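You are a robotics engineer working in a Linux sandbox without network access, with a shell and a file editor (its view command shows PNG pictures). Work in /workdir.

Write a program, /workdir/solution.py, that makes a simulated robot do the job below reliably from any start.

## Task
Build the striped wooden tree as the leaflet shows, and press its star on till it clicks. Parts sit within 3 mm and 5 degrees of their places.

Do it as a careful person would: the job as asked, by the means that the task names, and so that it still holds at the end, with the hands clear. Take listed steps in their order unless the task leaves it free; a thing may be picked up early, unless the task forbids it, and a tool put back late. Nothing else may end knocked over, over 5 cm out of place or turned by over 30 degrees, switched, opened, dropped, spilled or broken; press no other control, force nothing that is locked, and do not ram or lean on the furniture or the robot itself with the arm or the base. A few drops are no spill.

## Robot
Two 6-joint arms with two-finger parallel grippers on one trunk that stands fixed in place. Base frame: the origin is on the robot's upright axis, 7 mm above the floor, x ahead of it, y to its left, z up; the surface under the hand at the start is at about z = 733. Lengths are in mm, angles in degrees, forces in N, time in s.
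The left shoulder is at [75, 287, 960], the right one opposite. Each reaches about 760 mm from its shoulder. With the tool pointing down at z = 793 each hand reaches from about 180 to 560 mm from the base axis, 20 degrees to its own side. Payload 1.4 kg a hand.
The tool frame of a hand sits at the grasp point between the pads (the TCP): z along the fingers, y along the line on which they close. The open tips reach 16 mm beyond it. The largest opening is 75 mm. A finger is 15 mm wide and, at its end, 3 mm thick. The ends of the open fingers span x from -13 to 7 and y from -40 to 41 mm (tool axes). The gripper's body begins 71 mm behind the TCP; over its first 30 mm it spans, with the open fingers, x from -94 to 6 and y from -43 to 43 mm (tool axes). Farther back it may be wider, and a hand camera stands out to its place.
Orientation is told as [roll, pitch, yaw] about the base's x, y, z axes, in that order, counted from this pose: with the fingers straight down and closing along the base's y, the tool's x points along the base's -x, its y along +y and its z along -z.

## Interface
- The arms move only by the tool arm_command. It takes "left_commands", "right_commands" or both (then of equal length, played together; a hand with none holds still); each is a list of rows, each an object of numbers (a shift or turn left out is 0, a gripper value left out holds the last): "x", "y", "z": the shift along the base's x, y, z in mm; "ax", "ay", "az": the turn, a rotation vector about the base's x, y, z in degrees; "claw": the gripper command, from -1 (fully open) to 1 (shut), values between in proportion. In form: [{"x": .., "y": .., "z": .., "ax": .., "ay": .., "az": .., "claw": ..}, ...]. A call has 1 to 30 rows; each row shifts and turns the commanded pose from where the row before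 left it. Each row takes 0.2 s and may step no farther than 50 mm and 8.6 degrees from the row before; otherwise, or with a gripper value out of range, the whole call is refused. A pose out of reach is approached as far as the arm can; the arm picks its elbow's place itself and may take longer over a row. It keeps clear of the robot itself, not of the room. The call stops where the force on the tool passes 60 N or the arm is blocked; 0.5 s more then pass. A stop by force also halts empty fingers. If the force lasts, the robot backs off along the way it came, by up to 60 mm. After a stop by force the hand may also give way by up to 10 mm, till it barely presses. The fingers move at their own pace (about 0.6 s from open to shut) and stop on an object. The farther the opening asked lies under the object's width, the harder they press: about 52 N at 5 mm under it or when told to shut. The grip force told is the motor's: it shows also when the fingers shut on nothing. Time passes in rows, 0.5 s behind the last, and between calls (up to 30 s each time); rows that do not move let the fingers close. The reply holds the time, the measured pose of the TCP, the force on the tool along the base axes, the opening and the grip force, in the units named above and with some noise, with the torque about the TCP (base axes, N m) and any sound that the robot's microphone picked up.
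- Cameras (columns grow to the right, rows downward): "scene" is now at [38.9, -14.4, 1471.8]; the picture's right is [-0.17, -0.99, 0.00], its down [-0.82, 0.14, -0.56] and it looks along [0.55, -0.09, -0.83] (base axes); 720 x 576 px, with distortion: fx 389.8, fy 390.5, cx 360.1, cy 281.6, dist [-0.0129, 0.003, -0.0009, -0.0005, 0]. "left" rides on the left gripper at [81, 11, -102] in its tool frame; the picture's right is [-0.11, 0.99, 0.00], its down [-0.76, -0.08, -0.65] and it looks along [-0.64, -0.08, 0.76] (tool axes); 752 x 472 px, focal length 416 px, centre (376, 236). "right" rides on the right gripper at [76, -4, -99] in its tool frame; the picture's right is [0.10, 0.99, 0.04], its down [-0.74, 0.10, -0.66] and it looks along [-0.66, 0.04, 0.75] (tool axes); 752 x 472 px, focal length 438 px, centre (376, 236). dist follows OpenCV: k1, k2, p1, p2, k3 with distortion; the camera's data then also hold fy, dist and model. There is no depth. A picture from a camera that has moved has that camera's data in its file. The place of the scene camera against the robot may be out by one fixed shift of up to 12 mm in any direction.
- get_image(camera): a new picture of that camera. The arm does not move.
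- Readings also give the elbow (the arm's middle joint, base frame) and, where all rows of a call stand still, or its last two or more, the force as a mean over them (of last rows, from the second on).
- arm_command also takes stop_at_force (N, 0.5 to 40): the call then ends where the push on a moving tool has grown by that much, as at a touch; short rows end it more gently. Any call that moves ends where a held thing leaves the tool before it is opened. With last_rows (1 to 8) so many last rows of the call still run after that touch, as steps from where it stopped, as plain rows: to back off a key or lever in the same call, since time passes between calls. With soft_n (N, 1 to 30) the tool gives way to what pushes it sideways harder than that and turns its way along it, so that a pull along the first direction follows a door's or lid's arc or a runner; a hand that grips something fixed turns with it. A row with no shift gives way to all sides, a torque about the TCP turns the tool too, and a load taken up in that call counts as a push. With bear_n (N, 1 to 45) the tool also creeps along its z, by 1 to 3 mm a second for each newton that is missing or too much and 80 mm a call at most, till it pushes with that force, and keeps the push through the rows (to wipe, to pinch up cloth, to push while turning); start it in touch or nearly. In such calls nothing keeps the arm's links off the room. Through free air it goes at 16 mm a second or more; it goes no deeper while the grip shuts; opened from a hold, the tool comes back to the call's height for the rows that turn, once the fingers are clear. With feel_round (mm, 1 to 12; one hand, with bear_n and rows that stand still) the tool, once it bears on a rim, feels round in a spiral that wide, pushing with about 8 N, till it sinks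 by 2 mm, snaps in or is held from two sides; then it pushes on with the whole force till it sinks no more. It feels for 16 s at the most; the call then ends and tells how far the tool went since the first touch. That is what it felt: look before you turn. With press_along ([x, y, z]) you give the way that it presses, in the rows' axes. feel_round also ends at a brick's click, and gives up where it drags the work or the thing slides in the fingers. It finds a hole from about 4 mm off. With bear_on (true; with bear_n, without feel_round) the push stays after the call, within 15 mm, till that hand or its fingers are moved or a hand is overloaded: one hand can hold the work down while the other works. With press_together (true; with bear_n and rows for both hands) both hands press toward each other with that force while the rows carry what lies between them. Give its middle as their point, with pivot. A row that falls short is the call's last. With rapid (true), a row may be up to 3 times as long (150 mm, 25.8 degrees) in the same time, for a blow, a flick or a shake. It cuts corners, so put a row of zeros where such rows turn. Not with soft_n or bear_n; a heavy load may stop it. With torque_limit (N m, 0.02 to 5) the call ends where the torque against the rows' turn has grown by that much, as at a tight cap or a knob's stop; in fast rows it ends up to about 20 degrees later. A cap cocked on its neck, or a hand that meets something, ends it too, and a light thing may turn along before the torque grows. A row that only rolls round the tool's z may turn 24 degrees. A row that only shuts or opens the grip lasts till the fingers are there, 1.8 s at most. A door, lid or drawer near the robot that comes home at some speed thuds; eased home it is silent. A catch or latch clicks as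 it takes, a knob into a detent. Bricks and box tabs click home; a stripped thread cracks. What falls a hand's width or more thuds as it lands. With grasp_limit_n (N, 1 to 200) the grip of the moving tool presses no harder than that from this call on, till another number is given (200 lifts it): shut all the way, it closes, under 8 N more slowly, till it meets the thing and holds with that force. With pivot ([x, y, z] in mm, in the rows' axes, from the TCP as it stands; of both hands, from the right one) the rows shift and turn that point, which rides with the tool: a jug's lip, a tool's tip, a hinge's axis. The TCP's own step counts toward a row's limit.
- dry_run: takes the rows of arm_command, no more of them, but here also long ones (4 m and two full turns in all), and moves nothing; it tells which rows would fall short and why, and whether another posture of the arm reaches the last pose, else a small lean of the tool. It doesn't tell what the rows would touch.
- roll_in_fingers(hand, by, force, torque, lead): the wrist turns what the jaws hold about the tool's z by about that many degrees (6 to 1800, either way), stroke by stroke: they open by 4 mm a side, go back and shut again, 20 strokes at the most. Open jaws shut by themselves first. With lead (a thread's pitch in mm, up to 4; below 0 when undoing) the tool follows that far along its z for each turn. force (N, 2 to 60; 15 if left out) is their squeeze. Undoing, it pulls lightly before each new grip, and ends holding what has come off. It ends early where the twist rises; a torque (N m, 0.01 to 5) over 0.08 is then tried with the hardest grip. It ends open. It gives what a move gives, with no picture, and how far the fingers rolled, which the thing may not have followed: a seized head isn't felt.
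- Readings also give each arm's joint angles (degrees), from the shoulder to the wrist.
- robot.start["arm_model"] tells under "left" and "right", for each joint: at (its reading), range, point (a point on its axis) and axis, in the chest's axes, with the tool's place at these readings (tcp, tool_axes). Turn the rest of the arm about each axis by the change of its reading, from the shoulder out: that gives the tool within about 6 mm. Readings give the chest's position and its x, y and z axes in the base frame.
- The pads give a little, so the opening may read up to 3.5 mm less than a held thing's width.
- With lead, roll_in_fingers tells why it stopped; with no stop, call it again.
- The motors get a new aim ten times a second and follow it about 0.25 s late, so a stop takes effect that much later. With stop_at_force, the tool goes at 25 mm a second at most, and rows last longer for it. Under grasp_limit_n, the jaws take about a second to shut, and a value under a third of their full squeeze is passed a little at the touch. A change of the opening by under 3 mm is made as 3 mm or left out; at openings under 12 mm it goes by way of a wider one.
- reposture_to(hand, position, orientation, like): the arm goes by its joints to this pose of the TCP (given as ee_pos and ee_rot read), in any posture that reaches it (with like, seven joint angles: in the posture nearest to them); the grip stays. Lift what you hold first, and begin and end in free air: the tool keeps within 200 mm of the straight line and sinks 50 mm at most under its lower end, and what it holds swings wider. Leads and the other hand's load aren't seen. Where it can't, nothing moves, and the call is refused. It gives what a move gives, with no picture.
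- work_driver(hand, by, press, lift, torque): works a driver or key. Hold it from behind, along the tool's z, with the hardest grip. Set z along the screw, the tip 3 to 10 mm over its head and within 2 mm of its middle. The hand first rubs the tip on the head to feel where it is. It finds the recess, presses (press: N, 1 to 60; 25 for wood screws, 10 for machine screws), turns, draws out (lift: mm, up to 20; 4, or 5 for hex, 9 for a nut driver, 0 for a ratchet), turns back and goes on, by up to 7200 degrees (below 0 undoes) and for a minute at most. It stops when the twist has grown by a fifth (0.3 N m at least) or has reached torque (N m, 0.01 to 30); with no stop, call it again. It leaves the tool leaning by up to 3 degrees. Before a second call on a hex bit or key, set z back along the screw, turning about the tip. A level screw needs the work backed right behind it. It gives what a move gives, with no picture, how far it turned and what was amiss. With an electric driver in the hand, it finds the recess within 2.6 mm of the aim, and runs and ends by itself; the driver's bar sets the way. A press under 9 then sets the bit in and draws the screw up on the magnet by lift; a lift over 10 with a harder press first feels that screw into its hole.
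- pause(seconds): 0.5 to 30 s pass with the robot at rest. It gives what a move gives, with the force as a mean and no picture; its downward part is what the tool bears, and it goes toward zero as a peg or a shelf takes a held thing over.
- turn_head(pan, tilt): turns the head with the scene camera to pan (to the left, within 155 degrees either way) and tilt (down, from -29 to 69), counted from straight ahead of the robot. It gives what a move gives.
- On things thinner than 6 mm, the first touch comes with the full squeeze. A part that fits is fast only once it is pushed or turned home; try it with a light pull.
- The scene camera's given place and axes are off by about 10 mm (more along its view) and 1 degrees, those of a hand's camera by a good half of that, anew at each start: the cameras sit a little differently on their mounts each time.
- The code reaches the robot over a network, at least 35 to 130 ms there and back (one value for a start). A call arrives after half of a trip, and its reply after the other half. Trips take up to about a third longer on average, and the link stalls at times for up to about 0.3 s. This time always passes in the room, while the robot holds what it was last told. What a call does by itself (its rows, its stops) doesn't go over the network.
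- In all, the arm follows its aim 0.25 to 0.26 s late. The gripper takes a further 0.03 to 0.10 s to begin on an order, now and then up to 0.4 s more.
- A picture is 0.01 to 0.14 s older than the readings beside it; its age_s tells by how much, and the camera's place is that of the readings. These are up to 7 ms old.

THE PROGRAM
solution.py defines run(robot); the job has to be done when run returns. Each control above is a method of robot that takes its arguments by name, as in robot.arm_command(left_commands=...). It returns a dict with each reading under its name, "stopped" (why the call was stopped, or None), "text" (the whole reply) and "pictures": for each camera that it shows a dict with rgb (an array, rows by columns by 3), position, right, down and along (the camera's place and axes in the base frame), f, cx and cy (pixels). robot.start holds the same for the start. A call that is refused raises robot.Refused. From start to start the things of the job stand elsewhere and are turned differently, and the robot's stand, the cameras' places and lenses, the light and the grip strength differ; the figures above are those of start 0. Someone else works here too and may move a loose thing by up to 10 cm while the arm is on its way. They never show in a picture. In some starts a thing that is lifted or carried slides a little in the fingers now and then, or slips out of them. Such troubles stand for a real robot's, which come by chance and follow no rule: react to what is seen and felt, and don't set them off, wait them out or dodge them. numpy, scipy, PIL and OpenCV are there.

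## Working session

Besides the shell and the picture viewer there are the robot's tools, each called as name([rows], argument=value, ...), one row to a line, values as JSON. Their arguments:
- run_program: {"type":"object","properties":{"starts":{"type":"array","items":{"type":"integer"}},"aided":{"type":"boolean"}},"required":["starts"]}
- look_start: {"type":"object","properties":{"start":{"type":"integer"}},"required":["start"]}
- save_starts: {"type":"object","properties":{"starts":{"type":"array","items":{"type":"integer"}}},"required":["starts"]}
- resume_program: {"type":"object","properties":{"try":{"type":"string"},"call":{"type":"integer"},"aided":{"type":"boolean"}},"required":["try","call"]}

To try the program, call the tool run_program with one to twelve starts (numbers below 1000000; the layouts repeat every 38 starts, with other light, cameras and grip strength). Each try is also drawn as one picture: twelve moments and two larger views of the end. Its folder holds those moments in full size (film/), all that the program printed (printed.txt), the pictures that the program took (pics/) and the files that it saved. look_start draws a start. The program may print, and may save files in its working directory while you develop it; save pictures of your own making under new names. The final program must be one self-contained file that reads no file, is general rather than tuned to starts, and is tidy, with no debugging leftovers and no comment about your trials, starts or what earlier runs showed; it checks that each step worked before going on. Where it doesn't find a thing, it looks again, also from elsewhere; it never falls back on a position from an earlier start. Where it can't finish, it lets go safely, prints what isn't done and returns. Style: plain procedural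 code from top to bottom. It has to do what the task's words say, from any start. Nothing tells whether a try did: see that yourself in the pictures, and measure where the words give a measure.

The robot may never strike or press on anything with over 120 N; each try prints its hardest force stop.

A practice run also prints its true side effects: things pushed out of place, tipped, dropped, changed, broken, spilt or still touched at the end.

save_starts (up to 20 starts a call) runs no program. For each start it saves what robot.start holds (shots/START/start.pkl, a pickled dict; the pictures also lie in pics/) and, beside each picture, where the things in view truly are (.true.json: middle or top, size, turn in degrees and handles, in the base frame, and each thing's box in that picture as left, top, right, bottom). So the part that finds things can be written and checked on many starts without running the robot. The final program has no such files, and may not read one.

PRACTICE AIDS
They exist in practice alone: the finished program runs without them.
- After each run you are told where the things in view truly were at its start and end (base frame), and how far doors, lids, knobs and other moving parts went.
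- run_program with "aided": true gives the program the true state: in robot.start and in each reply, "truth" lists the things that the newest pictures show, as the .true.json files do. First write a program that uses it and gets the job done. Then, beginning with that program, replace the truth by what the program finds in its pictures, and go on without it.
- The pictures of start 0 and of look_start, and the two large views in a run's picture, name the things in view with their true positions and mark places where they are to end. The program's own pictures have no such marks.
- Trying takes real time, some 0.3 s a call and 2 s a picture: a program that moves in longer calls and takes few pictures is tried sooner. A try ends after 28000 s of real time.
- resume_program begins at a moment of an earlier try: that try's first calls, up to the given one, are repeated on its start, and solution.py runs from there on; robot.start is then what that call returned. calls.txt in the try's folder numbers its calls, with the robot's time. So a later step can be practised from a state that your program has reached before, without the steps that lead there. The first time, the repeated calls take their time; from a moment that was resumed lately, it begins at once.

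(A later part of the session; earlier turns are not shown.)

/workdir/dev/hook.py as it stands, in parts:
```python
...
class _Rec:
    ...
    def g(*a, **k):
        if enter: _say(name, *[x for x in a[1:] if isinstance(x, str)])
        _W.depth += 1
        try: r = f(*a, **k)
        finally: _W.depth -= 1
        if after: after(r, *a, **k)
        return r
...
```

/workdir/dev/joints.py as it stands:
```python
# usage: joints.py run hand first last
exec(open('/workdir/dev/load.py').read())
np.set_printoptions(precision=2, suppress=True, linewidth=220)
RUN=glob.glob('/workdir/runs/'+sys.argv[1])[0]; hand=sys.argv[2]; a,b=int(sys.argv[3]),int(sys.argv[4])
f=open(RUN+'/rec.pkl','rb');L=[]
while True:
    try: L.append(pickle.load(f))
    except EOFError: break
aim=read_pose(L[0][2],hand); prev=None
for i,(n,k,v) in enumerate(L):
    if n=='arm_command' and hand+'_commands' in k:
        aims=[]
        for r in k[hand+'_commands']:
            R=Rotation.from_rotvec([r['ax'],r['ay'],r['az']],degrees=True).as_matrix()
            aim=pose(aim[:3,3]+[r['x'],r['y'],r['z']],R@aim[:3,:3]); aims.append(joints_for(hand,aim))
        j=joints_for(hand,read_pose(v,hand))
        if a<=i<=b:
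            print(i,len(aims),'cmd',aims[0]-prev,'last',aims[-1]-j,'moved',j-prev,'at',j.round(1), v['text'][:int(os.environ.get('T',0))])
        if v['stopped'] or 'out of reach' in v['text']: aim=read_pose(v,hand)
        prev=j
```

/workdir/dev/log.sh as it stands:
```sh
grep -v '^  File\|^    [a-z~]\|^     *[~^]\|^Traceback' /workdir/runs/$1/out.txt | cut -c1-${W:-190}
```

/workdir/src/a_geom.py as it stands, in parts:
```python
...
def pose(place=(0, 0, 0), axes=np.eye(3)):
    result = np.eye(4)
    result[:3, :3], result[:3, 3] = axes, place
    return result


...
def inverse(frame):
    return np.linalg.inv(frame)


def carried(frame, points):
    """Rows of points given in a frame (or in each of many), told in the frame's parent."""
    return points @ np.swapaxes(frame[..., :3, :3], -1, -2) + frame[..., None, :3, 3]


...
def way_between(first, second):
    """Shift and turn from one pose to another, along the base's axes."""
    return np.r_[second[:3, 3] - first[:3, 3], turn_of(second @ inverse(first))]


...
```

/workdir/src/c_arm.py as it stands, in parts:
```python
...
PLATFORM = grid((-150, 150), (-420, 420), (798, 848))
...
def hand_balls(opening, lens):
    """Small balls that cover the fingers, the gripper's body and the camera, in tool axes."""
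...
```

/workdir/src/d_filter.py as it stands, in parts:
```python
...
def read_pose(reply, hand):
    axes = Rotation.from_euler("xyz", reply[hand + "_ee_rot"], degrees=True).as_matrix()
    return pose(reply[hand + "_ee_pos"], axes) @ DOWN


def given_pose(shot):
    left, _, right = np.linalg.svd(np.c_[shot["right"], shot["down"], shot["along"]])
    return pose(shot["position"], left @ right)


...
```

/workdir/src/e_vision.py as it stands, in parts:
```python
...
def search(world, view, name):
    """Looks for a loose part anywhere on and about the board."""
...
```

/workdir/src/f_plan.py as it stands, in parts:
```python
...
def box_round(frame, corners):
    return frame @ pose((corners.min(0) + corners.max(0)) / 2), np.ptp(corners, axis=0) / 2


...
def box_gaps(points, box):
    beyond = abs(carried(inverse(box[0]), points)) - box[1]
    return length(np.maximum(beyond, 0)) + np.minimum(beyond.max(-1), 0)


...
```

```bash
cd /workdir && python dev/joints.py 022_start3 right 80 112; cat > dev/joints2.py <<'E'
s=open('/workdir/dev/joints.py').read()
s=s.replace("    if n=='arm_command' and hand+'_commands' in k:","    if n=='arm_command' and v['stopped'] and hand+'_commands' not in k: print('other stop',i,way_between(aim,read_pose(v,hand))); aim=read_pose(v,hand)\n    if n=='arm_command' and hand+'_commands' in k:")
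exec(s)
E
python dev/joints2.py 022_start3 right 430 447; python dev/joints2.py 022_start4 left 0 0; python - <<'E'
import pickle
f=open('/workdir/runs/022_start3/rec.pkl','rb');L=[]
while True:
    try: L.append(pickle.load(f))
    except EOFError: break
print(L[105][2]['text']); print(L[105][2].keys())
f=open('/workdir/runs/022_start6/rec.pkl','rb');L=[]
while True:
    try: L.append(pickle.load(f))
    except EOFError: break
for i in (354,363,374,383,394,405): print(L[i][2]['text'][:900]);print()
E
```

```text
90 29 cmd [-0.75 -1.47  1.24  0.43  1.2   1.5 ] last [-0.48 -0.79  0.66  0.71  0.9   0.78] moved [-58.19 -54.1   46.66   2.96  37.16  79.46] at [-41.9 -12.3 105.2  76.8  90.    0.2] 
other stop 105 [ 6.95 -1.33  0.31  0.03 -0.94  1.28]
430 7 cmd [-0.19  0.66  1.02 -2.52 -0.12 -0.66] last [ 0.29  1.3   0.58 -1.4   1.    0.56] moved [ 0.15  0.18  4.16 -4.94  0.06  0.03] at [47.2 26.5 81.4 36.7 97.4  2.4] 
431 3 cmd [ 1.04  1.54 -0.32  0.31  2.12  1.1 ] last [-0.5   0.13 -0.43 -0.33 -0.69 -0.68] moved [ 0.19  0.35  0.02 -0.03  0.7   0.17] at [47.4 26.8 81.4 36.7 98.1  2.6] 
432 3 cmd [ 0.66 -0.29 -0.32  0.55  1.13  0.89] last [-0.36 -0.24 -0.36 -0.39 -0.65 -0.71] moved [-0.15  0.01 -0.05  0.04 -0.07  0.04] at [47.2 26.8 81.4 36.7 98.1  2.7] 
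433 3 cmd [ 0.93 -0.29 -0.31  0.82  1.22  0.83] last [-0.44 -0.23 -0.4  -0.44 -0.84 -0.7 ] moved [ 0.08  0.   -0.01  0.12  0.18 -0.01] at [47.3 26.8 81.4 36.8 98.3  2.7] 
434 3 cmd [ 0.79 -0.29 -0.32  0.92  0.98  0.85] last [-0.48 -0.22 -0.44 -0.8  -0.79 -0.66] moved [ 0.04 -0.01  0.03  0.37 -0.05 -0.03] at [47.4 26.8 81.4 37.2 98.2  2.6] 
435 3 cmd [ 0.71 -0.29 -0.32  0.54  1.04  0.89] last [-0.5  -0.24 -0.41 -0.84 -0.86 -0.76] moved [ 0.01  0.01  0.   -0.    0.06  0.09] at [47.4 26.8 81.4 37.2 98.3  2.7] 
436 3 cmd [ 0.69 -0.29 -0.32  0.68  0.98  0.78] last [-0.47 -0.23 -0.41 -0.83 -0.83 -0.73] moved [-0.02 -0.    0.   -0.   -0.01 -0.02] at [47.4 26.8 81.4 37.2 98.3  2.7] 
437 3 cmd [ 0.72 -0.29 -0.32  0.82  0.99  0.79] last [-0.53 -0.25 -0.37 -1.14 -0.79 -0.71] moved [ 0.05  0.02 -0.03  0.31 -0.04 -0.03] at [47.4 26.9 81.4 37.5 98.2  2.7] 
438 3 cmd [ 0.64 -0.28 -0.32 -2.52  1.    0.88] last [-0.51 -0.26 -0.33 -1.16 -0.78 -0.74] moved [-0.02  0.04 -0.07 -0.56 -0.02  0.05] at [47.4 26.9 81.3 36.9 98.2  2.7] 
439 3 cmd [ 0.67 -0.29 -0.32  1.26  1.1   0.78] last [-0.54 -0.25 -0.36 -0.68 -0.71 -0.7 ] moved [ 0.03  0.02 -0.05  0.21 -0.05 -0.05] at [47.4 26.9 81.3 37.1 98.1  2.7] 
440 3 cmd [ 0.61 -0.29 -0.32  1.27  1.16  0.85] last [-0.51 -0.16 -0.53 -0.88 -0.78 -0.68] moved [-0.03 -0.07  0.13  0.25  0.07 -0.01] at [47.4 26.9 81.4 37.4 98.2  2.7] 
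443 3 cmd [-0.95  2.85 -0.63 -1.13 -1.39 -2.04] last [-0.19 -0.08  0.13 -0.91 -0.76 -0.82] moved [-0.77  1.54 -0.74 -0.25 -0.65 -1.21] at [46.6 28.4 80.7 37.1 97.6  1.4] 
444 3 cmd [-0.97  2.26 -0.54 -1.19 -1.33 -2.05] last [-0.48  0.68 -0.35 -0.5  -0.69 -1.04] moved [-0.49  0.38 -0.19 -0.72 -0.66 -1.  ] at [46.1 28.8 80.5 36.4 96.9  0.4] 
445 3 cmd [-0.96  2.49 -0.59 -1.15 -1.35 -2.03] last [-0.56  0.74 -0.57  0.05 -0.68 -1.02] moved [-0.41  0.32 -0.   -1.23 -0.69 -1.  ] at [45.7 29.1 80.5 35.2 96.2 -0.6] 
446 3 cmd [-0.96  2.84 -0.64 -1.11 -1.37 -2.01] last [-0.3   0.66 -0.37 -0.01 -0.29 -0.9 ] moved [-0.67  0.49 -0.25 -1.14 -1.11 -1.1 ] at [45.1 29.6 80.2 34.  95.1 -1.7] 
other stop 202 [-0.09 -0.07 -1.7  -0.23  0.4   0.02]
other stop 234 [ 0.  -0.1  0.   0.  -0.   0. ]
other stop 274 [ 0.  0.  0.  0. -0.  0.]
other stop 290 [ 0.  0.  0.  0. -0.  0.]
t: 200.3
left_ee_pos: [428.4, 208.3, 945.9]
left_ee_rot: [9.8, 10.6, -76.0]
left_force: [-1.1, 0.3, -1.6]
left_moment: [-0.05, 0.0, 0.0]
left_grip_width: 0.0
left_finger_force: 39.1
left_joint angles: [25.3, 28.0, 0.0, 80.4, 70.6, 104.4, -51.7]
left_elbow: [189.9, 238.0, 1193.0]
right_ee_pos: [217.2, -441.0, 1021.2]
right_ee_rot: [-0.1, -10.4, -42.2]
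right_force: [1.2, -0.4, 0.1]
right_moment: [0.01, -0.03, 0.03]
right_grip_width: 75.0
right_finger_force: 0.1
right_joint angles: [-41.9, -12.3, 0.0, 105.2, 76.8, 90.1, 0.3]
right_elbow: [33.1, -275.8, 1218.0]
left joints allow a turn about the tool's z of: [60.0, -180.0]
chest position: [-0.0, 0.0, 960.0]
chest axes: [[1.0, 0.0, 0.0], [0.0, 1.0, 0.0], [0.0, 0.0, 1.0]]
head pan, tilt: [6.0, 60.4]
stopped in row 30 (left hand): the held thing left the tool; the commanded pose is now the measured one
dict_keys(['stopped', 'text', 't', 'left_ee_pos', 'left_ee_rot', 'left_force', 'left_moment', 'left_grip_width', 'left_finger_force', 'left_joint angles', 'left_elbow', 'right_ee_pos', 'right_ee_rot', 'right_force', 'right_moment', 'right_grip_width', 'right_finger_force', 'right_joint angles', 'right_elbow', "left joints allow a turn about the tool's z of", 'chest position', 'chest axes', 'head pan, tilt', 'stopped in row 30 (left hand)', 'pictures'])
t: 652.5
left_ee_pos: [218.9, 442.3, 1021.5]
left_ee_rot: [0.1, -10.1, 41.8]
left_force: [0.3, -0.9, -0.7]
left_moment: [0.02, 0.0, 0.01]
left_grip_width: 75.0
left_finger_force: 0.0
left_joint angles: [-41.8, -11.6, 0.0, 104.6, 77.0, 90.1, 0.0]
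left_elbow: [35.0, 278.0, 1219.2]
right_ee_pos: [200.7, -135.7, 829.9]
right_ee_rot: [20.2, 1.2, 52.2]
right_force: [-0.1, 0.5, 1.2]
right_moment: [-0.04, 0.02, 0.0]
right_grip_width: 56.0
right_finger_force: 0.2
right_joint angles: [37.7, 13.8, 0.0, 128.6, 43.9, 70.7, -15.3]
right_elbow: [126.1, -249.0, 1215.9]
right hand out of reach, approached as far as the arm can: row 4 (row 4: the arm would meet the robot's body; short by 3.0 mm and 0.0 degrees)
right joints allow a turn about the tool's z of: [90.0, 0.0]
chest position: [-0.0, -0.1, 959.8]
chest axes: [[1.0, 0.0, 0.0], [0.0, 1.0, 0.0], [0.0, 0.0, 1.0]]
head pan, tilt: [-1.5, 62.1]

t: 672.9
left_ee_pos: [218.9, 442.4, 1021.5]
left_ee_rot: [0.1, -10.1, 41.8]
left_force: [0.2, -0.2, -1.3]
left_moment: [-0.01, 0.03, -0.02]
left_grip_width: 75.0
left_finger_force: 0.1
left_joint angles: [-41.8, -11.6, 0.0, 104.6, 77.0, 90.1, 0.0]
left_elbow: [35.0, 278.0, 1219.2]
right_ee_pos: [188.2, -151.0, 870.5]
right_ee_rot: [20.6, 2.5, 50.9]
right_force: [0.7, 0.1, 0.4]
right_moment: [-0.02, 0.03, 0.05]
right_grip_width: 56.0
right_finger_force: 0.0
right_joint angles: [36.3, 5.8, 0.0, 127.8, 54.3, 70.7, -15.4]
right_elbow: [98.0, -272.0, 1222.8]
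right hand out of reach, approached as far as the arm can: row 5 (row 5: the arm would meet the robot's body; short by 17.0 mm and 0.0 degrees)
right joints allow a turn about the tool's z of: [60.0, -10.0]
chest position: [-0.0, -0.1, 959.8]
chest axes: [[1.0, 0.0, 0.0], [0.0, 1.0, 0.0], [0.0, 0.0, 1.0]]
head pan, tilt: [-1.5, 62.1]

t: 695.0
left_ee_pos: [218.9, 442.4, 1021.6]
left_ee_rot: [0.1, -10.1, 41.8]
left_force: [-0.8, -0.9, -0.1]
left_moment: [0.03, -0.02, 0.0]
left_grip_width: 75.0
left_finger_force: 0.0
left_joint angles: [-41.8, -11.6, 0.0, 104.6, 77.0, 90.1, 0.0]
left_elbow: [35.0, 278.0, 1219.2]
right_ee_pos: [200.4, -137.5, 813.5]
right_ee_rot: [20.3, 1.0, 51.7]
right_force: [0.2, 0.0, 1.0]
right_moment: [-0.02, 0.0, 0.05]
right_grip_width: 56.0
right_finger_force: 0.2
right_joint angles: [37.3, 16.1, 0.0, 130.6, 39.6, 70.6, -15.3]
right_elbow: [134.0, -243.9, 1214.0]
right hand out of reach, approached as far as the arm can: row 5 (row 5: the arm would meet the robot's body; short by 6.0 mm and 0.0 degrees)
right joints allow a turn about the tool's z of: [90.0, 0.0]
chest position: [-0.0, -0.1, 959.8]
chest axes: [[1.0, 0.0, 0.0], [0.0, 1.0, 0.0], [0.0, 0.0, 1.0]]
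head pan, tilt: [-1.5, 62.1]

t: 715.2
left_ee_pos: [218.9, 442.4, 1021.6]
left_ee_rot: [0.1, -10.1, 41.8]
left_force: [0.0, 0.1, 0.2]
left_moment: [0.0, -0.03, -0.03]
left_grip_width: 75.0
left_finger_force: 0.0
left_joint angles: [-41.8, -11.6, 0.0, 104.6, 77.0, 90.1, 0.0]
left_elbow: [35.0, 278.0, 1219.2]
right_ee_pos: [191.9, -150.7, 869.0]
right_ee_rot: [20.0, 2.3, 50.7]
right_force: [0.6, -0.5, 0.4]
right_moment: [-0.04, 0.03, 0.05]
right_grip_width: 56.0
right_finger_force: 0.1
right_joint angles: [36.2, 6.2, 0.0, 127.4, 53.8, 71.2, -15.3]
right_elbow: [98.9, -271.0, 1222.0]
right hand out of reach, approached as far as the arm can: row 5 (row 5: the arm would meet the robot's body; short by 12.0 mm and 0.0 degrees)
right joints allow a turn about the tool's z of: [70.0, -10.0]
chest position: [-0.0, -0.1, 959.8]
chest axes: [[1.0, 0.0, 0.0], [0.0, 1.0, 0.0], [0.0, 0.0, 1.0]]
head pan, tilt: [-1.5, 62.1]

t: 736.8
left_ee_pos: [218.9, 442.4, 1021.6]
left_ee_rot: [0.1, -10.1, 41.8]
left_force: [-0.3, -0.7, -0.8]
left_moment: [0.01, -0.02, 0.0]
left_grip_width: 75.0
left_finger_force: 0.0
left_joint angles: [-41.8, -11.6, 0.0, 104.6, 77.0, 90.1, 0.0]
left_elbow: [35.0, 278.0, 1219.2]
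right_ee_pos: [199.8, -135.1, 837.5]
right_ee_rot: [21.1, 0.1, 51.8]
right_force: [0.6, -0.1, 1.2]
right_moment: [0.02, 0.01, 0.0]
right_grip_width: 56.0
right_finger_force: 0.0
right_joint angles: [37.3, 12.0, 0.0, 128.8, 44.8, 69.7, -15.5]
right_elbow: [119.9, -254.9, 1217.8]
right hand out of reach, approached as far as the arm can: row 1 (row 1: the arm would meet the robot's body; short by 4.0 mm and 1.0 degrees)
right joints allow a turn about the tool's z of: [100.0, 0.0]
chest position: [-0.0, -0.1, 959.8]
chest axes: [[1.0, 0.0, 0.0], [0.0, 1.0, 0.0], [0.0, 0.0, 1.0]]
head pan, tilt: [-1.5, 62.1]

t: 761.2
left_ee_pos: [218.9, 442.4, 1021.6]
left_ee_rot: [0.1, -10.1, 41.8]
left_force: [-0.2, 0.4, -0.3]
left_moment: [-0.02, -0.03, 0.01]
left_grip_width: 75.0
left_finger_force: 0.1
left_joint angles: [-41.8, -11.6, 0.0, 104.6, 77.0, 90.1, 0.0]
left_elbow: [35.0, 278.0, 1219.2]
right_ee_pos: [201.2, -136.7, 814.0]
right_ee_rot: [19.9, 1.4, 51.7]
right_force: [-0.1, -0.3, 1.2]
right_moment: [-0.03, -0.02, 0.04]
right_grip_width: 56.0
right_finger_force: 0.1
right_joint angles: [37.6, 16.3, 0.0, 130.0, 40.1, 71.1, -15.0]
right_elbow: [133.9, -243.0, 1212.9]
right hand out of reach, approached as far as the arm can: row 5 (row 5: the arm would meet the robot's body; short by 5.0 mm and 0.0 degrees)
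right joints allow a turn about the tool's z of: [90.0, 0.0]
chest position: [-0.0, -0.1, 959.8]
chest axes: [[1.0, 0.0, 0.0], [0.0, 1.0, 0.0], [0.0, 0.0, 1.0]]
head pan, tilt: [-1.5, 62.1]
```

```bash
cd /workdir && python dev/joints.py 022_start6 right 300 445 | cut -c1-210 | awk '$1<330 && /at \[-4/ || $1>=346' | sed 's/cmd.*last/last/'
```

```text
312 27 last [-0.87 -0.95 -0.52  0.09  0.33  0.32] moved [-66.92 -18.3   -6.9   38.33  41.57  58.33] at [-41.8 -12.2 104.7  77.3  90.4   0.3] 
347 21 last [ 0.1   0.85  1.57 -0.8   0.28 -0.71] moved [89.35 17.21  9.74 -1.2   1.36 -5.54] at [ 47.6   5.  114.6  76.1  91.3  -5.3] 
348 1 last [ 0.07 -0.28 -0.12 -0.06  0.11 -0.03] moved [-0.07  0.03 -0.08  0.06 -0.11  0.03] at [ 47.5   5.  114.6  76.2  91.2  -5.3] 
350 4 last [-0.06 -0.3  -0.14 -0.01 -0.09 -0.09] moved [ 0.05  0.01 -0.01 -0.01  0.09  0.04] at [ 47.6   5.  114.5  76.2  91.3  -5.2] 
351 7 last [-0.73  0.99  1.52 -1.38 -1.15 -0.71] moved [-10.6    1.39   6.46 -17.41 -20.46 -10.71] at [ 37.    6.4 121.   58.8  70.8 -16. ] 
352 5 last [-0.39  1.24  1.31 -1.44  0.16  0.09] moved [  0.41   5.55   6.45 -12.    -0.01   0.33] at [ 37.4  11.9 127.5  46.8  70.8 -15.6] 
354 13 last [  0.88   9.64   5.22 -14.65  -0.15   1.46] moved [ 0.38  1.94  1.13 -2.85 -0.05  0.3 ] at [ 37.7  13.9 128.6  43.9  70.8 -15.3] 
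355 22 last [ 1.25 -0.78 -2.63  1.26  1.42  1.7 ] moved [-81.73 -26.14 -21.71  32.06  18.44  14.16] at [-44.  -12.3 106.9  76.   89.2  -1.2] 
356 4 last [ 1.03 -0.26 -0.26  0.07  0.24  0.23] moved [-1.03  0.01  0.06 -0.07 -0.24 -0.23] at [-45.  -12.2 106.9  75.9  89.   -1.4] 
358 20 last [-0.08  0.22 -0.39 -0.09  0.75 -1.11] moved [91.9   5.15 20.64 -7.72  1.41 -3.66] at [ 46.9  -7.1 127.6  68.2  90.4  -5.1] 
359 1 last [ 0.09 -0.14 -0.54  0.12  0.19 -0.01] moved [-0.09 -0.11  0.34 -0.12 -0.19  0.01] at [ 46.8  -7.2 127.9  68.1  90.2  -5.1] 
361 4 last [ 0.02 -0.26 -0.26  0.02 -0.   -0.14] moved [ 0.07  0.07  0.14 -0.11 -0.02  0.17] at [ 46.9  -7.1 128.1  68.   90.2  -4.9] 
362 7 last [-0.87 -0.76 -2.84  1.55 -1.   -1.22] moved [-12.01  -1.42  -4.9    4.48 -19.28 -12.45] at [ 34.8  -8.5 123.2  72.5  70.9 -17.3] 
363 8 last [ 0.8   7.09  0.9  -8.99  0.18  0.94] moved [  1.53  14.29   4.63 -18.22  -0.18   1.94] at [ 36.4   5.8 127.8  54.2  70.7 -15.4] 
364 22 last [ 0.04 -0.4  -2.82  1.63  0.96  0.76] moved [-79.09 -18.34 -20.96  21.62  19.07  15.28] at [-42.7 -12.6 106.8  75.9  89.8  -0.1] 
365 4 last [ 0.06 -0.23 -0.42  0.1   0.09 -0.04] moved [-0.06 -0.02  0.22 -0.1  -0.09  0.04] at [-42.8 -12.6 107.   75.8  89.7  -0.1] 
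367 20 last [ 0.18  0.46 -0.04  0.5   0.47 -1.23] moved [89.88 17.8   9.24 -0.45  1.01 -3.56] at [ 47.1   5.2 116.3  75.3  90.7  -3.6] 
368 1 last [-0.03 -0.27 -0.2   0.22  0.12 -0.03] moved [ 0.03  0.02  0.   -0.22 -0.12  0.03] at [ 47.1   5.2 116.3  75.1  90.6  -3.6] 
370 4 last [-0.03 -0.34 -0.21  0.29  0.   -0.12] moved [ 0.01  0.08  0.01 -0.29 -0.04  0.1 ] at [ 47.2   5.3 116.3  74.8  90.5  -3.5] 
371 7 last [-0.88  0.33  0.09  0.35 -1.18 -1.45] moved [-10.12   1.07   6.25 -17.62 -19.63 -12.26] at [ 37.    6.4 122.5  57.2  70.9 -15.8] 
372 5 last [-0.83  0.09  0.05  0.6   0.28 -1.27] moved [ -0.11   6.09   6.14 -12.17  -0.29  -0.25] at [ 36.9  12.5 128.7  45.   70.6 -16. ] 
374 12 last [  1.01   6.73   3.28 -10.08   0.14   1.21] moved [ 0.36  3.54  1.9  -5.39  0.    0.71] at [ 37.3  16.  130.6  39.6  70.6 -15.3] 
375 22 last [ 0.8  -0.78 -2.38  1.19  0.96  1.08] moved [-80.7  -28.1  -24.33  36.81  19.22  14.89] at [-43.4 -12.1 106.3  76.4  89.8  -0.4] 
376 4 last [ 0.92 -0.3  -0.19  0.03  0.22  0.12] moved [-0.92  0.05 -0.01 -0.03 -0.22 -0.12] at [-44.3 -12.  106.3  76.4  89.6  -0.5] 
378 20 last [ 0.07  0.28 -0.5  -0.1   0.13 -1.79] moved [90.94  4.53 20.99 -7.66  1.24 -4.51] at [ 46.6  -7.5 127.2  68.7  90.9  -5. ] 
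379 1 last [-0.2  -0.25 -0.61  0.02 -0.07 -0.4 ] moved [ 0.2   0.    0.41 -0.02  0.07  0.4 ] at [ 46.8  -7.5 127.7  68.7  90.9  -4.6] 
381 4 last [-0.07 -0.27 -0.62  0.01 -0.01 -0.5 ] moved [ 0.01 -0.05  0.49 -0.03 -0.05  0.51] at [ 46.8  -7.6 128.1  68.7  90.9  -4.1] 
382 7 last [-1.05 -0.31 -2.86  1.31 -1.43 -1.78] moved [-11.7   -1.41  -5.34   4.46 -19.39 -13.07] at [ 35.1  -9.  122.8  73.1  71.5 -17.2] 
383 8 last [ 0.88  6.29  0.75 -8.09 -0.88  0.87] moved [  1.11  15.15   4.68 -19.39  -0.25   1.9 ] at [ 36.2   6.2 127.5  53.8  71.2 -15.3] 
384 22 last [ 0.94  0.76 -3.32  1.28  2.19  1.69] moved [-79.77 -19.77 -20.53  22.82  17.4   14.36] at [-43.6 -13.6 107.   76.6  88.6  -0.9] 
385 4 last [ 0.77  0.64 -0.96  0.16  0.32  0.07] moved [-0.77 -0.89  0.76 -0.16 -0.32 -0.07] at [-44.3 -14.5 107.7  76.4  88.3  -1. ] 
387 20 last [-0.1   0.76 -0.15  0.42  1.58 -0.97] moved [91.63 19.13  8.2  -0.9   1.57 -3.12] at [ 47.3   4.6 115.9  75.5  89.9  -4.1] 
388 1 last [-0.36 -0.2  -0.14 -0.02  0.31 -0.35] moved [ 0.36 -0.05 -0.06  0.02 -0.31  0.35] at [ 47.7   4.6 115.9  75.5  89.6  -3.8] 
390 4 last [-0.45 -0.26 -0.16  0.09  0.33 -0.5 ] moved [ 0.39 -0.03  0.09 -0.15 -0.34  0.47] at [ 48.1   4.6 115.9  75.4  89.2  -3.3] 
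391 7 last [-0.88  0.44 -0.11  0.27  0.01 -1.79] moved [-10.98   1.48   6.46 -17.88 -19.63 -12.2 ] at [ 37.1   6.  122.4  57.5  69.6 -15.5] 
392 5 last [-0.82  0.46 -0.11  0.21  2.06 -1.39] moved [ -0.14   5.8    6.12 -11.88   0.12  -0.46] at [ 36.9  11.8 128.5  45.6  69.7 -16. ] 
394 12 last [  1.05  10.55   4.69 -15.02   1.68   1.65] moved [ 0.27  0.19  0.28 -0.79 -0.09  0.39] at [ 37.2  12.  128.8  44.8  69.6 -15.6] 
395 22 last [ 0.89 -1.07 -2.66  1.56  1.3   1.22] moved [-80.66 -23.68 -22.62  31.55  20.01  15.24] at [-43.5 -11.7 106.2  76.4  89.6  -0.3] 
396 4 last [ 1.08 -0.25 -0.27  0.07  0.21  0.08] moved [-1.08  0.    0.07 -0.07 -0.21 -0.08] at [-44.5 -11.7 106.2  76.3  89.4  -0.4] 
398 29 last [-0.08  0.3  -0.52  0.37  0.58 -2.16] moved [ 97.39  16.73   9.54  -2.3    8.26 -27.65] at [ 52.9   5.1 115.8  74.   97.7 -28.1] 
399 1 last [ 0.05 -0.23 -0.22  0.09  0.05 -0.32] moved [-0.05 -0.02  0.02 -0.09 -0.05  0.32] at [ 52.8   5.1 115.8  73.9  97.6 -27.8] 
401 4 last [-0.04 -0.25 -0.35  0.11  0.03 -0.49] moved [ 0.05  0.02  0.19 -0.1  -0.01  0.54] at [ 52.9   5.1 116.   73.8  97.6 -27.2] 
402 9 last [-0.51 -0.16  0.04 -0.07 -1.14  0.3 ] moved [-15.8    1.77   5.4  -15.59 -26.54  11.72] at [ 37.1   6.8 121.4  58.2  71.1 -15.5] 
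403 5 last [-0.27 -0.05 -0.1   0.26 -0.08 -1.49] moved [  0.17   5.68   6.32 -12.26   0.05  -0.78] at [ 37.2  12.5 127.7  46.   71.1 -16.3] 
405 12 last [ 0.82  6.28  2.87 -9.93 -0.39  1.31] moved [ 0.37  3.77  2.29 -5.89 -0.08  1.34] at [ 37.6  16.3 130.   40.1  71.1 -14.9] 
406 22 last [ 1.65 -0.03 -2.81  0.97  2.21  1.92] moved [-81.7  -29.07 -23.8   37.01  17.65  13.83] at [-44.1 -12.8 106.2  77.1  88.7  -1.1] 
407 4 last [ 1.98 -0.06 -0.73 -0.    0.92  0.78] moved [-1.98 -0.19  0.53  0.   -0.92 -0.78] at [-46.1 -13.  106.7  77.1  87.8  -1.9] 
409 20 last [ 0.42  0.41 -0.23 -0.14  1.54 -0.44] moved [92.12  5.21 19.53 -7.63  2.01 -4.64] at [ 46.   -7.7 126.3  69.5  89.8  -6.5] 
410 1 last [ 0.05 -0.28 -0.16 -0.06  0.4  -0.04] moved [-0.05  0.03 -0.04  0.06 -0.4   0.04] at [ 46.   -7.7 126.2  69.5  89.4  -6.5] 
412 4 last [ 0.   -0.32 -0.23 -0.05  0.48 -0.24] moved [-0.09  0.02  0.1   0.03 -0.52  0.21] at [ 45.9  -7.7 126.3  69.5  88.9  -6.3] 
413 7 last [-0.72  0.68 -2.44  0.06 -0.1  -1.37] moved [ -8.62  13.4   -4.38 -11.33 -18.99  -9.25] at [ 37.3   5.7 122.   58.2  69.9 -15.5] 
414 5 last [-0.2  -0.19  0.22 -0.28  1.96  0.13] moved [ -0.59   6.71   5.36 -11.64   0.21   0.35] at [ 36.7  12.4 127.3  46.6  70.1 -15.2] 
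416 12 last [ 0.37  0.08 -0.16 -0.05  1.13 -0.45] moved [  1.55   9.96   5.63 -16.2   -0.07   1.43] at [ 38.2  22.4 132.9  30.4  70.  -13.7] 
418 3 last [ 0.22 -0.28 -0.14 -0.62  0.37 -1.04] moved [ 0.   -0.   -0.03 -0.03 -0.01 -0.11] at [ 38.2  22.4 132.9  30.3  70.  -13.8] 
419 4 last [ 0.12 -0.25 -0.18  0.28  0.28 -0.17] moved [-0.12 -0.   -0.02 -0.28 -0.28  0.17] at [ 38.1  22.4 132.9  30.1  69.8 -13.7] 
420 11 last [ 0.11 -2.11 -1.96  1.4   0.1   0.14] moved [-0.11 -7.35 -3.32 11.87 -0.13 -0.13] at [ 38.   15.  129.6  41.9  69.6 -13.8] 
422 12 last [-0.4   1.24 -3.08  1.64  0.8   0.22] moved [-11.26   0.81 -29.91  26.71   0.18   3.37] at [ 26.7  15.8  99.7  68.6  69.8 -10.4] 
423 15 last [ 0.46  1.72 -3.09  0.63  0.4  -0.2 ] moved [  2.04  35.08 -31.39  -5.37  -0.06   2.49] at [28.8 50.9 68.3 63.3 69.7 -7.9] 
425 10 last [ 0.34  1.48 -1.82  0.02  0.9  -0.74] moved [ 0.01  5.16  1.33 -4.84  0.04 -1.8 ] at [28.8 56.1 69.6 58.4 69.8 -9.7] 
426 3 last [-0.1  -0.28 -0.33  0.49  0.92  0.  ] moved [ 1.2  -0.    0.12 -1.65  1.38  0.61] at [30.  56.1 69.7 56.8 71.2 -9.1] 
427 4 last [ 0.02 -0.32 -0.08 -0.07  0.1   0.02] moved [-0.02  0.07 -0.12  0.07 -0.1  -0.02] at [30.  56.1 69.6 56.8 71.1 -9.1] 
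428 7 last [-0.45 -2.01 -2.63  1.27  0.12 -1.1 ] moved [-0.57 -2.45 -3.24  7.57 -0.1  -1.03] at [ 29.4  53.7  66.4  64.4  71.  -10.2] 
429 21 last [ 1.72 -0.63 -0.17  0.82  2.26  2.06] moved [-73.53 -65.96  38.85  12.98  17.94   9.04] at [-44.1 -12.3 105.2  77.4  88.9  -1.1] 
430 4 last [ 1.62 -0.04 -0.46  0.02  0.5   0.61] moved [-1.62 -0.21  0.26 -0.02 -0.5  -0.61] at [-45.8 -12.5 105.5  77.4  88.4  -1.7] 
445 4 last [ 2.34  0.9  -2.55 -0.44  2.27  1.56] moved [ 1.55  0.17 -0.13  0.03  0.61  1.24] at [-44.2 -12.3 105.3  77.4  89.   -0.5] 
```

```bash
cd /workdir && cat > dev/t9.py <<'E'
exec(open('/workdir/dev/load.py').read())
np.set_printoptions(precision=1, suppress=True, linewidth=220)
f=open('/workdir/runs/022_start6/rec.pkl','rb');L=[]
while True:
    try: L.append(pickle.load(f))
    except EOFError: break
hand='right'
aim=read_pose(L[0][2],hand); lens=inverse(aim)@given_pose(L[0][2]['pictures'][hand])
import re
for i,(n,k,v) in enumerate(L):
    if n=='arm_command' and hand+'_commands' in k:
        out=[]
        for r in k[hand+'_commands']:
            R=Rotation.from_rotvec([r['ax'],r['ay'],r['az']],degrees=True).as_matrix()
            aim=pose(aim[:3,3]+[r['x'],r['y'],r['z']],R@aim[:3,:3])
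            o=[]
            for op in (v[hand+'_grip_width'],75):
                b=hand_balls(op,lens); g=box_gaps(carried(aim,b[:,:3]),box_round(np.eye(4),PLATFORM))-b[:,3]
                o+=[g.min(),*b[g.argmin(),:3]]
            out.append(np.r_[aim[:3,3],o])
        m=re.search(r'row (\d+): the arm.*',v['text'])
        if m:
            kk=int(m.group(1)); print(i,m.group(0)); print(np.array(out)[max(kk-2,0):kk])
        elif i in(416,420): print(i,'ok');print(np.array(out))
        if v['stopped'] or 'out of reach' in v['text']: aim=read_pose(v,hand)
E
python dev/t9.py; sh dev/log.sh 022_start32 | awk '$1>=420 && $1<=446' | cut -c1-170
```

```text
354 row 4: the arm would meet the robot's body; short by 3.0 mm and 0.0 degrees)
[[ 195.6 -138.8  824.8   15.6    5.    29.7   14.5    8.7    5.    39.2   14.5]
 [ 194.9 -138.1  818.1   14.9    5.    29.7   14.5    8.     5.    39.2   14.5]]
363 row 5: the arm would meet the robot's body; short by 17.0 mm and 0.0 degrees)
[[ 189.7 -150.6  876.5   26.6    5.    29.    14.5   27.8    5.    38.5   14.5]
 [ 195.3 -144.2  855.1   16.     5.    29.7   14.5   11.1    5.    39.2   14.5]]
374 row 5: the arm would meet the robot's body; short by 6.0 mm and 0.0 degrees)
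[[ 197.  -139.9  813.1   17.1    5.    29.7   14.5   10.2    5.    39.2   14.5]
 [ 196.6 -139.4  805.2   16.7    5.    29.7   14.5    9.8    5.    39.2   14.5]]
383 row 5: the arm would meet the robot's body; short by 12.0 mm and 0.0 degrees)
[[ 189.4 -147.4  881.1   31.2    5.    29.    14.5   32.9    5.    38.5   14.5]
 [ 195.2 -140.7  859.3   17.7    5.    29.7   14.5   14.5    5.    39.2   14.5]]
394 row 1: the arm would meet the robot's body; short by 4.0 mm and 1.0 degrees)
[[ 198.8 -138.6  834.1   19.     5.    29.7   14.5   12.1    5.    39.2   14.5]]
405 row 5: the arm would meet the robot's body; short by 5.0 mm and 0.0 degrees)
[[ 199.7 -134.2  818.8   19.7    5.    29.7   14.5   12.8    5.    39.2   14.5]
 [ 198.9 -133.2  810.7   18.9    5.    29.7   14.5   12.     5.    39.2   14.5]]
416 ok
[[ 202.7 -136.8  838.    23.     5.    29.6   14.5   16.1    5.    39.2   14.5]
 [ 203.2 -137.8  833.8   23.6    5.    29.6   14.5   16.7    5.    39.2   14.5]
 [ 203.1 -137.8  827.7   23.5    5.    29.6   14.5   16.6    5.    39.2   14.5]
 [ 202.6 -137.4  820.    23.     5.    29.6   14.5   16.1    5.    39.2   14.5]
 [ 202.1 -136.9  811.4   22.5    5.    29.6   14.5   15.6    5.    39.2   14.5]
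 [ 201.6 -136.4  802.5   22.     5.    29.6   14.5   15.     5.    39.2   14.5]
 [ 201.1 -135.9  794.1   22.5    5.    31.     7.    15.2    5.    39.2   14.5]
 [ 200.7 -135.5  786.9   23.     5.    48.7  -45.1   15.6    5.    40.5    7. ]
 [ 200.4 -135.2  781.3   22.1    5.    52.   -52.5   15.4    5.    61.5  -52.5]
 [ 199.9 -134.5  777.9   21.6    5.    52.   -52.5   14.5    5.    61.5  -52.5]
 [ 199.1 -133.4  777.    21.     5.    52.   -52.5   13.9    5.    61.5  -52.5]
 [ 199.1 -133.4  777.    21.     5.    52.   -52.5   13.9    5.    61.5  -52.5]]
420 ok
[[ 207.2 -123.7  786.1   33.5   81.8  -10.3 -108.7   22.     5.    40.5    7. ]
 [ 207.1 -123.7  789.6   35.7   81.8  -10.3 -108.7   21.5    5.    40.5    7. ]
 [ 207.  -123.9  795.2   39.5   81.8  -10.3 -108.7   20.6    5.    39.2   14.5]
 [ 206.8 -124.   802.2   38.6    5.    14.3   14.5   20.2    5.    39.2   14.5]
 [ 206.5 -124.2  810.    38.1    5.    14.3   14.5   19.9    5.    39.2   14.5]
 [ 206.3 -124.4  818.    37.8    5.    14.3   14.5   19.7    5.    39.2   14.5]
 [ 206.  -124.6  825.3   37.6    5.    14.3   14.5   19.4    5.    39.2   14.5]
 [ 205.8 -124.8  831.1   37.4    5.    14.3   14.5   19.2    5.    39.2   14.5]
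 [ 205.7 -124.9  834.9   37.3    5.    14.3   14.5   19.1    5.    39.2   14.5]
 [ 205.6 -124.9  836.2   37.2    5.    14.3   14.5   19.1    5.    39.2   14.5]
 [ 205.6 -124.9  836.2   37.2    5.    14.3   14.5   19.1    5.    39.2   14.5]]
 420   739   slid [ 0.7 -0.4 -1.9  0.   0.1 -0.2] F [-0.2, -0.1, -0.8]
 420   739  forget blue
 421   739  look right 8 !star:0.04/2 
 426   752 look scene 9 !green:0.50/0 !pink:0.26/1 
 426   752 search scene pink False 
 426   752 approach right pink
 429   757  look right 0 !pink:0.23/3 !star:0.36/30 
 429   757  search right pink False 
 429   757  forget pink
 429   757  SETBACK the pink part is not where it was
 431   760 look scene 9 !green:0.49/0 
 431   760 search scene pink False 
 431   760 scan pink
 434   766  look right 8 !star:0.07/16 
 434   766  search right pink False 
 437   770  look right 8 !star:0.09/7 
 437   770  search right pink False 
 440   773  look right 0  
 440   773  search right pink False 
 444   782  look left 4  
 444   782  search left pink False 
```

```bash
cd /workdir && sh dev/log.sh 022_start32 | awk '$1<=426' | grep 'star\|pink\|approach\|drag\|put_down' | cut -c1-150 | head -70
```

```text
  32    60 approach left trunk
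  81   157 approach left green
 133   233 approach right red
 171   306   approach right teal
 182   326   look right 1 teal:0.96/15 !purple:0.28/60 !pink:0.06/1 inhand [-30.4  -0.3  21.7]
 182   326   put_down right teal
 192   347 look scene 4 !green:0.22/1 !blue:0.29/5 !purple:0.50/1 !red:0.22/1 !pink:0.22/2 !star:0.10/0 !orange:0.24/6 
 192   347 search scene pink False 
 192   347 search scene star True (array([ 329.9, -152.3,  733.3]), 35, 0)
 192   347 approach left teal
 201   365  look left 7 !star:0.12/1 
 206   372 look left 6 teal:0.99/1 !pink:0.13/2 !star:0.32/2 inhand [49.1  0.1 18.1]
 238   422 look scene 9 !green:0.52/1 !pink:0.26/3 
 238   422 search scene pink False 
 238   422 approach left orange
 245   435  look left 7 !star:0.10/0 
 247   438  look left 6 !star:0.40/4 
 251   444 look left 7 !pink:0.15/6 !star:0.15/1 orange:0.97/0 inhand [37.8 -0.  20.9]
 255   458   look left 4 !star:0.03/1 orange:0.92/1 inhand [37.4 -0.  20.5] post [-4.8  0.8 30.6  0.4  0.1  0.2]
 256   458   look right 8 !star:0.05/2 orange:0.99/1 inhand [37.4 -0.  20.6] post [-4.5  0.6 30.3  0.4  0.1  0.2]
 261   465   look left 5 !star:0.05/2 orange:0.97/1 inhand [37.2 -0.1 20.3] post [ 1.2  1.7  7.3 -0.2 -0.6  0.2]
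 262   465   look right 8 !star:0.05/3 orange:0.96/1 inhand [37.5 -0.1 20.6] post [ 1.6  1.3  6.8 -0.3 -0.6  0.2]
 266   469   look left 5 !star:0.05/2 orange:0.94/0 inhand [37.3 -0.  20.4] post [ 0.8  0.5  6.1 -0.5 -0.4 -0.1]
 267   469   look right 8 !star:0.05/2 orange:0.96/2 inhand [37.7 -0.  20.8] post [ 1.1  0.1  5.6 -0.6 -0.4 -0. ]
 271   474  look left 5 !star:0.04/1 orange:0.98/0 inhand [37.5 -0.  20.5] post [ 0.6  0.3 -7.4  0.6  0.3 -0.1]
 272   474  look right 8 !star:0.05/1 orange:1.00/4 inhand [37.3 -0.1 20.6] post [ 0.6  0.4 -7.3  0.5  0.1 -0. ]
 276   482  look right 6 !star:0.06/2 !cream:0.16/0 
 280   494 look scene 9 !green:0.55/0 !pink:0.25/2 
 280   494 search scene pink False 
 280   494  drag cream
 280   494   approach left cream
 298   535 look scene 7 !green:0.50/0 !pink:0.19/2 !trunk:0.46/0 
 298   535 search scene pink False 
 298   535 approach left cream
 306   550  look left 6 !pink:0.16/0 
 324   578   look right 8 !star:0.06/1 cream:1.00/2 inhand [-6.9 -0.5 21.8] post [ 0.   0.5 23.5  0.7  1.1  0.3]
 329   584   look right 8 !star:0.06/1 cream:0.87/7 inhand [-7.  -0.4 21.8] post [-0.9 -1.8  6.  -0.7 -0.1 -0.3]
 341   597   look right 8 !star:0.06/1 cream:0.86/1 inhand [-7.1 -0.5 21.7] post [-0.5  0.2  7.6 -0.2 -0.1 -0.1]
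 344   599  look right 8 !star:0.06/1 cream:0.88/8 inhand [-7.1 -0.3 21.8] post [  0.2  -0.2 -16.5   1.5   1.4  -0.2]
 348   608  look right 7 !star:0.05/1 
 353   621 look scene 10 !pink:0.26/1 
 353   621 search scene pink False 
 353   621 approach right purple
 356   626  look right 6 !star:0.13/2 
 359   630  look right 5 !star:0.06/5 
 364   637 look right 3 purple:0.94/0 !star:0.08/5 inhand [14.8  0.2 21.4]
 369   654   look right 8 purple:0.99/0 !pink:0.22/3 !star:0.18/13 !trunk:0.24/0 inhand [15.   0.2 21.7] post [-2.3 -1.2 25.1 -1.   1.4  0.2]
 370   654   look left 8 purple:0.99/6 !pink:0.25/4 inhand [14.9  0.1 21.8] post [-1.9 -1.3 24.8 -0.9  1.6  0.5]
 374   660   look right 8 purple:1.00/0 !pink:0.12/0 !star:0.07/9 inhand [15.   0.1 21.8] post [-1.2 -0.2  5.  -0.3  0.3 -0.2]
 375   660   look left 8 purple:1.00/1 !pink:0.29/3 inhand [14.8  0.1 21.5] post [-1.  -0.3  5.6 -0.4  0.3 -0.1]
 378   664  look right 8 purple:1.00/0 !pink:0.14/0 !star:0.06/2 !trunk:0.25/0 inhand [14.9  0.1 21.7] post [ 0.7  0.  -9.8 -2.   1.3 -0.6]
 379   664  look left 8 purple:1.00/1 !pink:0.28/6 inhand [14.9  0.  21.6] post [ 0.7 -0.1 -9.5 -2.   1.3 -0.3]
 383   672  look left 7 !pink:0.32/7 
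 389   689 look scene 9 !pink:0.26/2 !trunk:0.20/0 
 389   689 search scene pink False 
 389   689 approach left blue
 392   695  look left 4 !star:0.48/5 
 408   723   look right 9 blue:1.00/4 !star:0.03/1 inhand [13.3 -0.1 17.5] post [-1.5 -2.3 30.  -0.4 -0.1  0. ]
 414   730   look right 9 blue:1.00/4 !star:0.06/3 inhand [13.8 -0.1 17.7] post [-0.5 -0.8  4.5  0.4  0.1  0.1]
 416   731  look left 2 blue:0.93/1 !purple:0.18/4 !star:0.06/2 inhand [12.7 -0.  17.1] post [ -1.5   2.1 -16.3   2.5   1.6  -0.1]
 417   731  look right 9 blue:0.99/8 !star:0.03/2 inhand [14.1 -0.1 17.9] post [ -0.    0.5 -17.6   2.6   1.4   0. ]
 421   739  look right 8 !star:0.04/2 
 426   752 look scene 9 !green:0.50/0 !pink:0.26/1 
 426   752 search scene pink False 
 426   752 approach right pink
```

View /workdir/runs/022_start32/film.png

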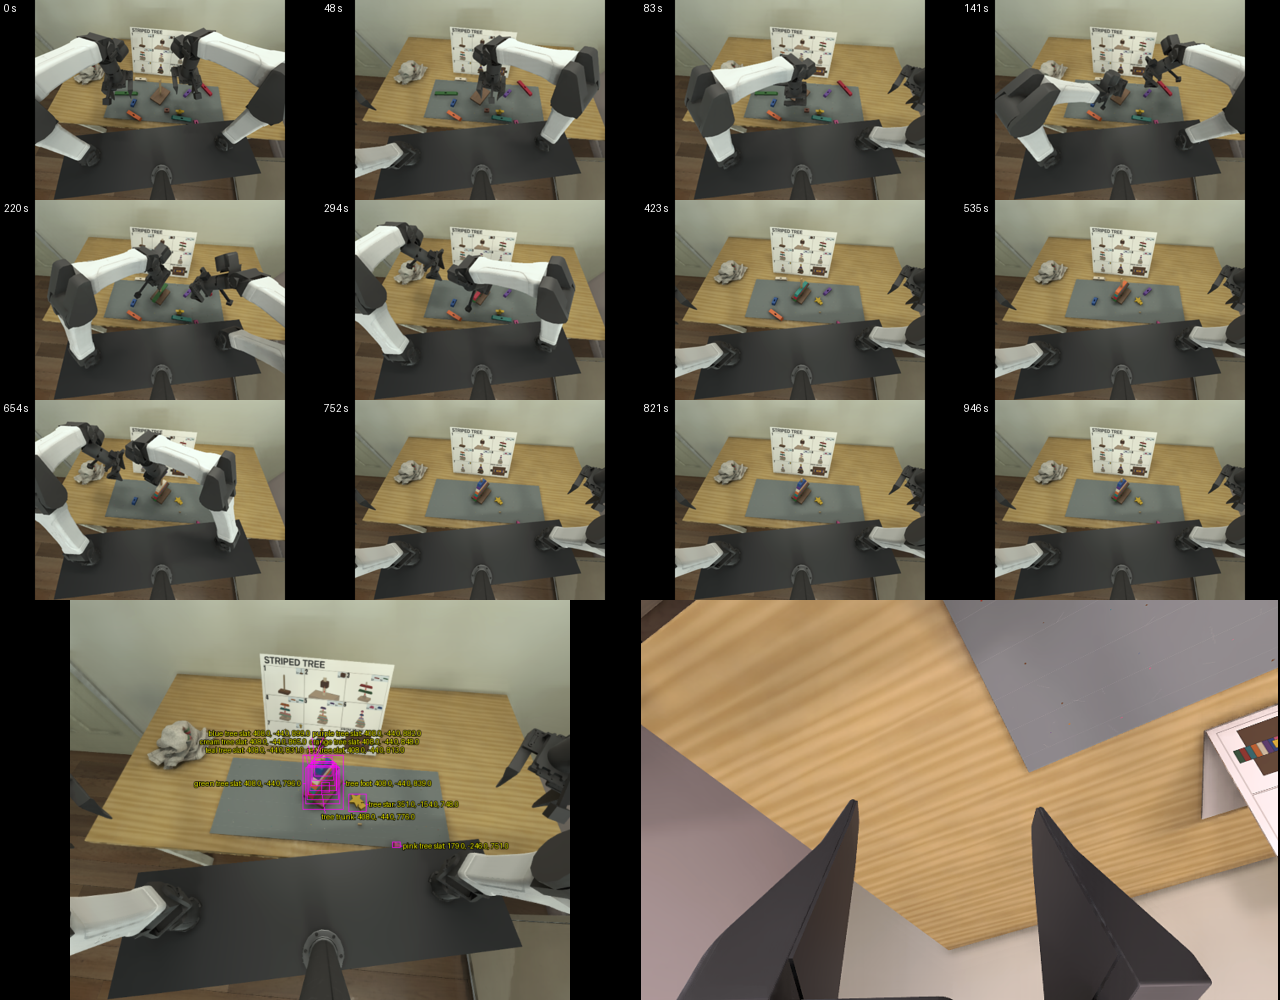

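```bash
cd /workdir && sh dev/log.sh 022_start32 | awk '$1>=170 && $1<=192' | cut -c1-170; python dev/replay.py 022_start32 174 177 179 182 185 186; python dev/joints.py 022_start32 right 175 182
```

```text
 171   306 look scene 11  
 171   306 make_way teal
 171   306  move teal
 171   306   approach right teal
 174   314    look right 5  
 175   316    fingers 60 60.0 0.1
 177   318    look right 4  
 178   321    slid [-1.1 -0.  -0.2 -0.1 -0.1 -0.2] F [0.2, 0.0, 0.3]
 179   321    look right 3  
 179   321    settled right True [ 0.1 -0.4  0.2 -0.1 -0.4 -0. ]
 180   323   fingers 0 30.8 57.2
 181   326   slid [0.5 5.6 0.5 1.  0.2 0.8] F [0.1, -0.5, -0.8]
 182   326   look right 1 teal:0.96/15 !purple:0.28/60 !pink:0.06/1 inhand [-30.4  -0.3  21.7]
 182   326   put_down right teal
 185   332    look right 5 teal:0.97/4 !orange:0.09/0 inhand [-30.   -0.3  21.2]
 186   335    slid [-0.2  0.2  1.6 -0.2 -0.2 -0.2] F [-1.1, -0.5, 1.4]
 186   335    settled teal True [-0.   0.1  1.6 -0.2 -0.2 -0.2]
 186   335    let_go right teal
 187   336     fingers 36 36.0 0.1
 188   339     slid [-0.9 -2.6 -6.  -0.9  0.6 -0.1] F [-0.8, -0.1, -1.5]
 192   347 look scene 4 !green:0.22/1 !blue:0.29/5 !purple:0.50/1 !red:0.22/1 !pink:0.22/2 !star:0.10/0 !orange:0.24/6 
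 192   347 search scene orange True (array([277.8, 131.2, 733.3]), 49, 3)
 192   347 search scene purple True (array([ 416.2, -229. ,  733.4]), 130, 6)
 192   347 search scene blue True (array([373.7, 138.8, 733.3]), 158, 1)
 192   347 search scene pink False 
 192   347 search scene star True (array([ 329.9, -152.3,  733.3]), 35, 0)
 192   347 approach left teal
175 4 cmd [ 0.06 -0.33 -0.11 -0.09  0.03 -0.01] last [ 0.05 -0.21 -0.19 -0.02  0.04 -0.01] moved [ 0.01 -0.11  0.08 -0.07 -0.01  0.01] at [ 38.8   7.5 118.3  69.   88.3  -3.7] 
176 7 cmd [-0.51  1.48  1.24 -2.33  1.12 -0.9 ] last [-0.78  0.33  0.65 -0.34  0.7  -1.07] moved [ -1.18   8.89   8.9  -21.85   1.15  -1.21] at [ 37.7  16.4 127.2  47.1  89.4  -4.9] 
178 12 cmd [-0.09  1.06  0.85 -1.28 -0.   -0.02] last [-0.19  0.89  0.43 -0.55 -0.01 -0.31] moved [ -0.37  10.25   4.78 -15.01  -0.22   0.12] at [ 37.3  26.6 132.   32.1  89.2  -4.8] 
180 4 cmd [ 0.02 -0.21 -0.11 -0.14  0.07  0.02] last [-0.22 -0.04 -0.02 -0.84  0.9   1.75] moved [ 0.23 -0.16 -0.08  0.7  -0.83 -1.73] at [ 37.5  26.5 131.9  32.8  88.4  -6.6] 
181 11 cmd [-0.   -1.35 -1.09  1.45 -0.01  0.  ] last [-0.52 -1.26 -0.51  1.28  0.88  0.49] moved [ 0.52 -9.05 -3.21 11.69 -0.89 -0.49] at [ 38.1  17.4 128.7  44.5  87.5  -7. ] 
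```

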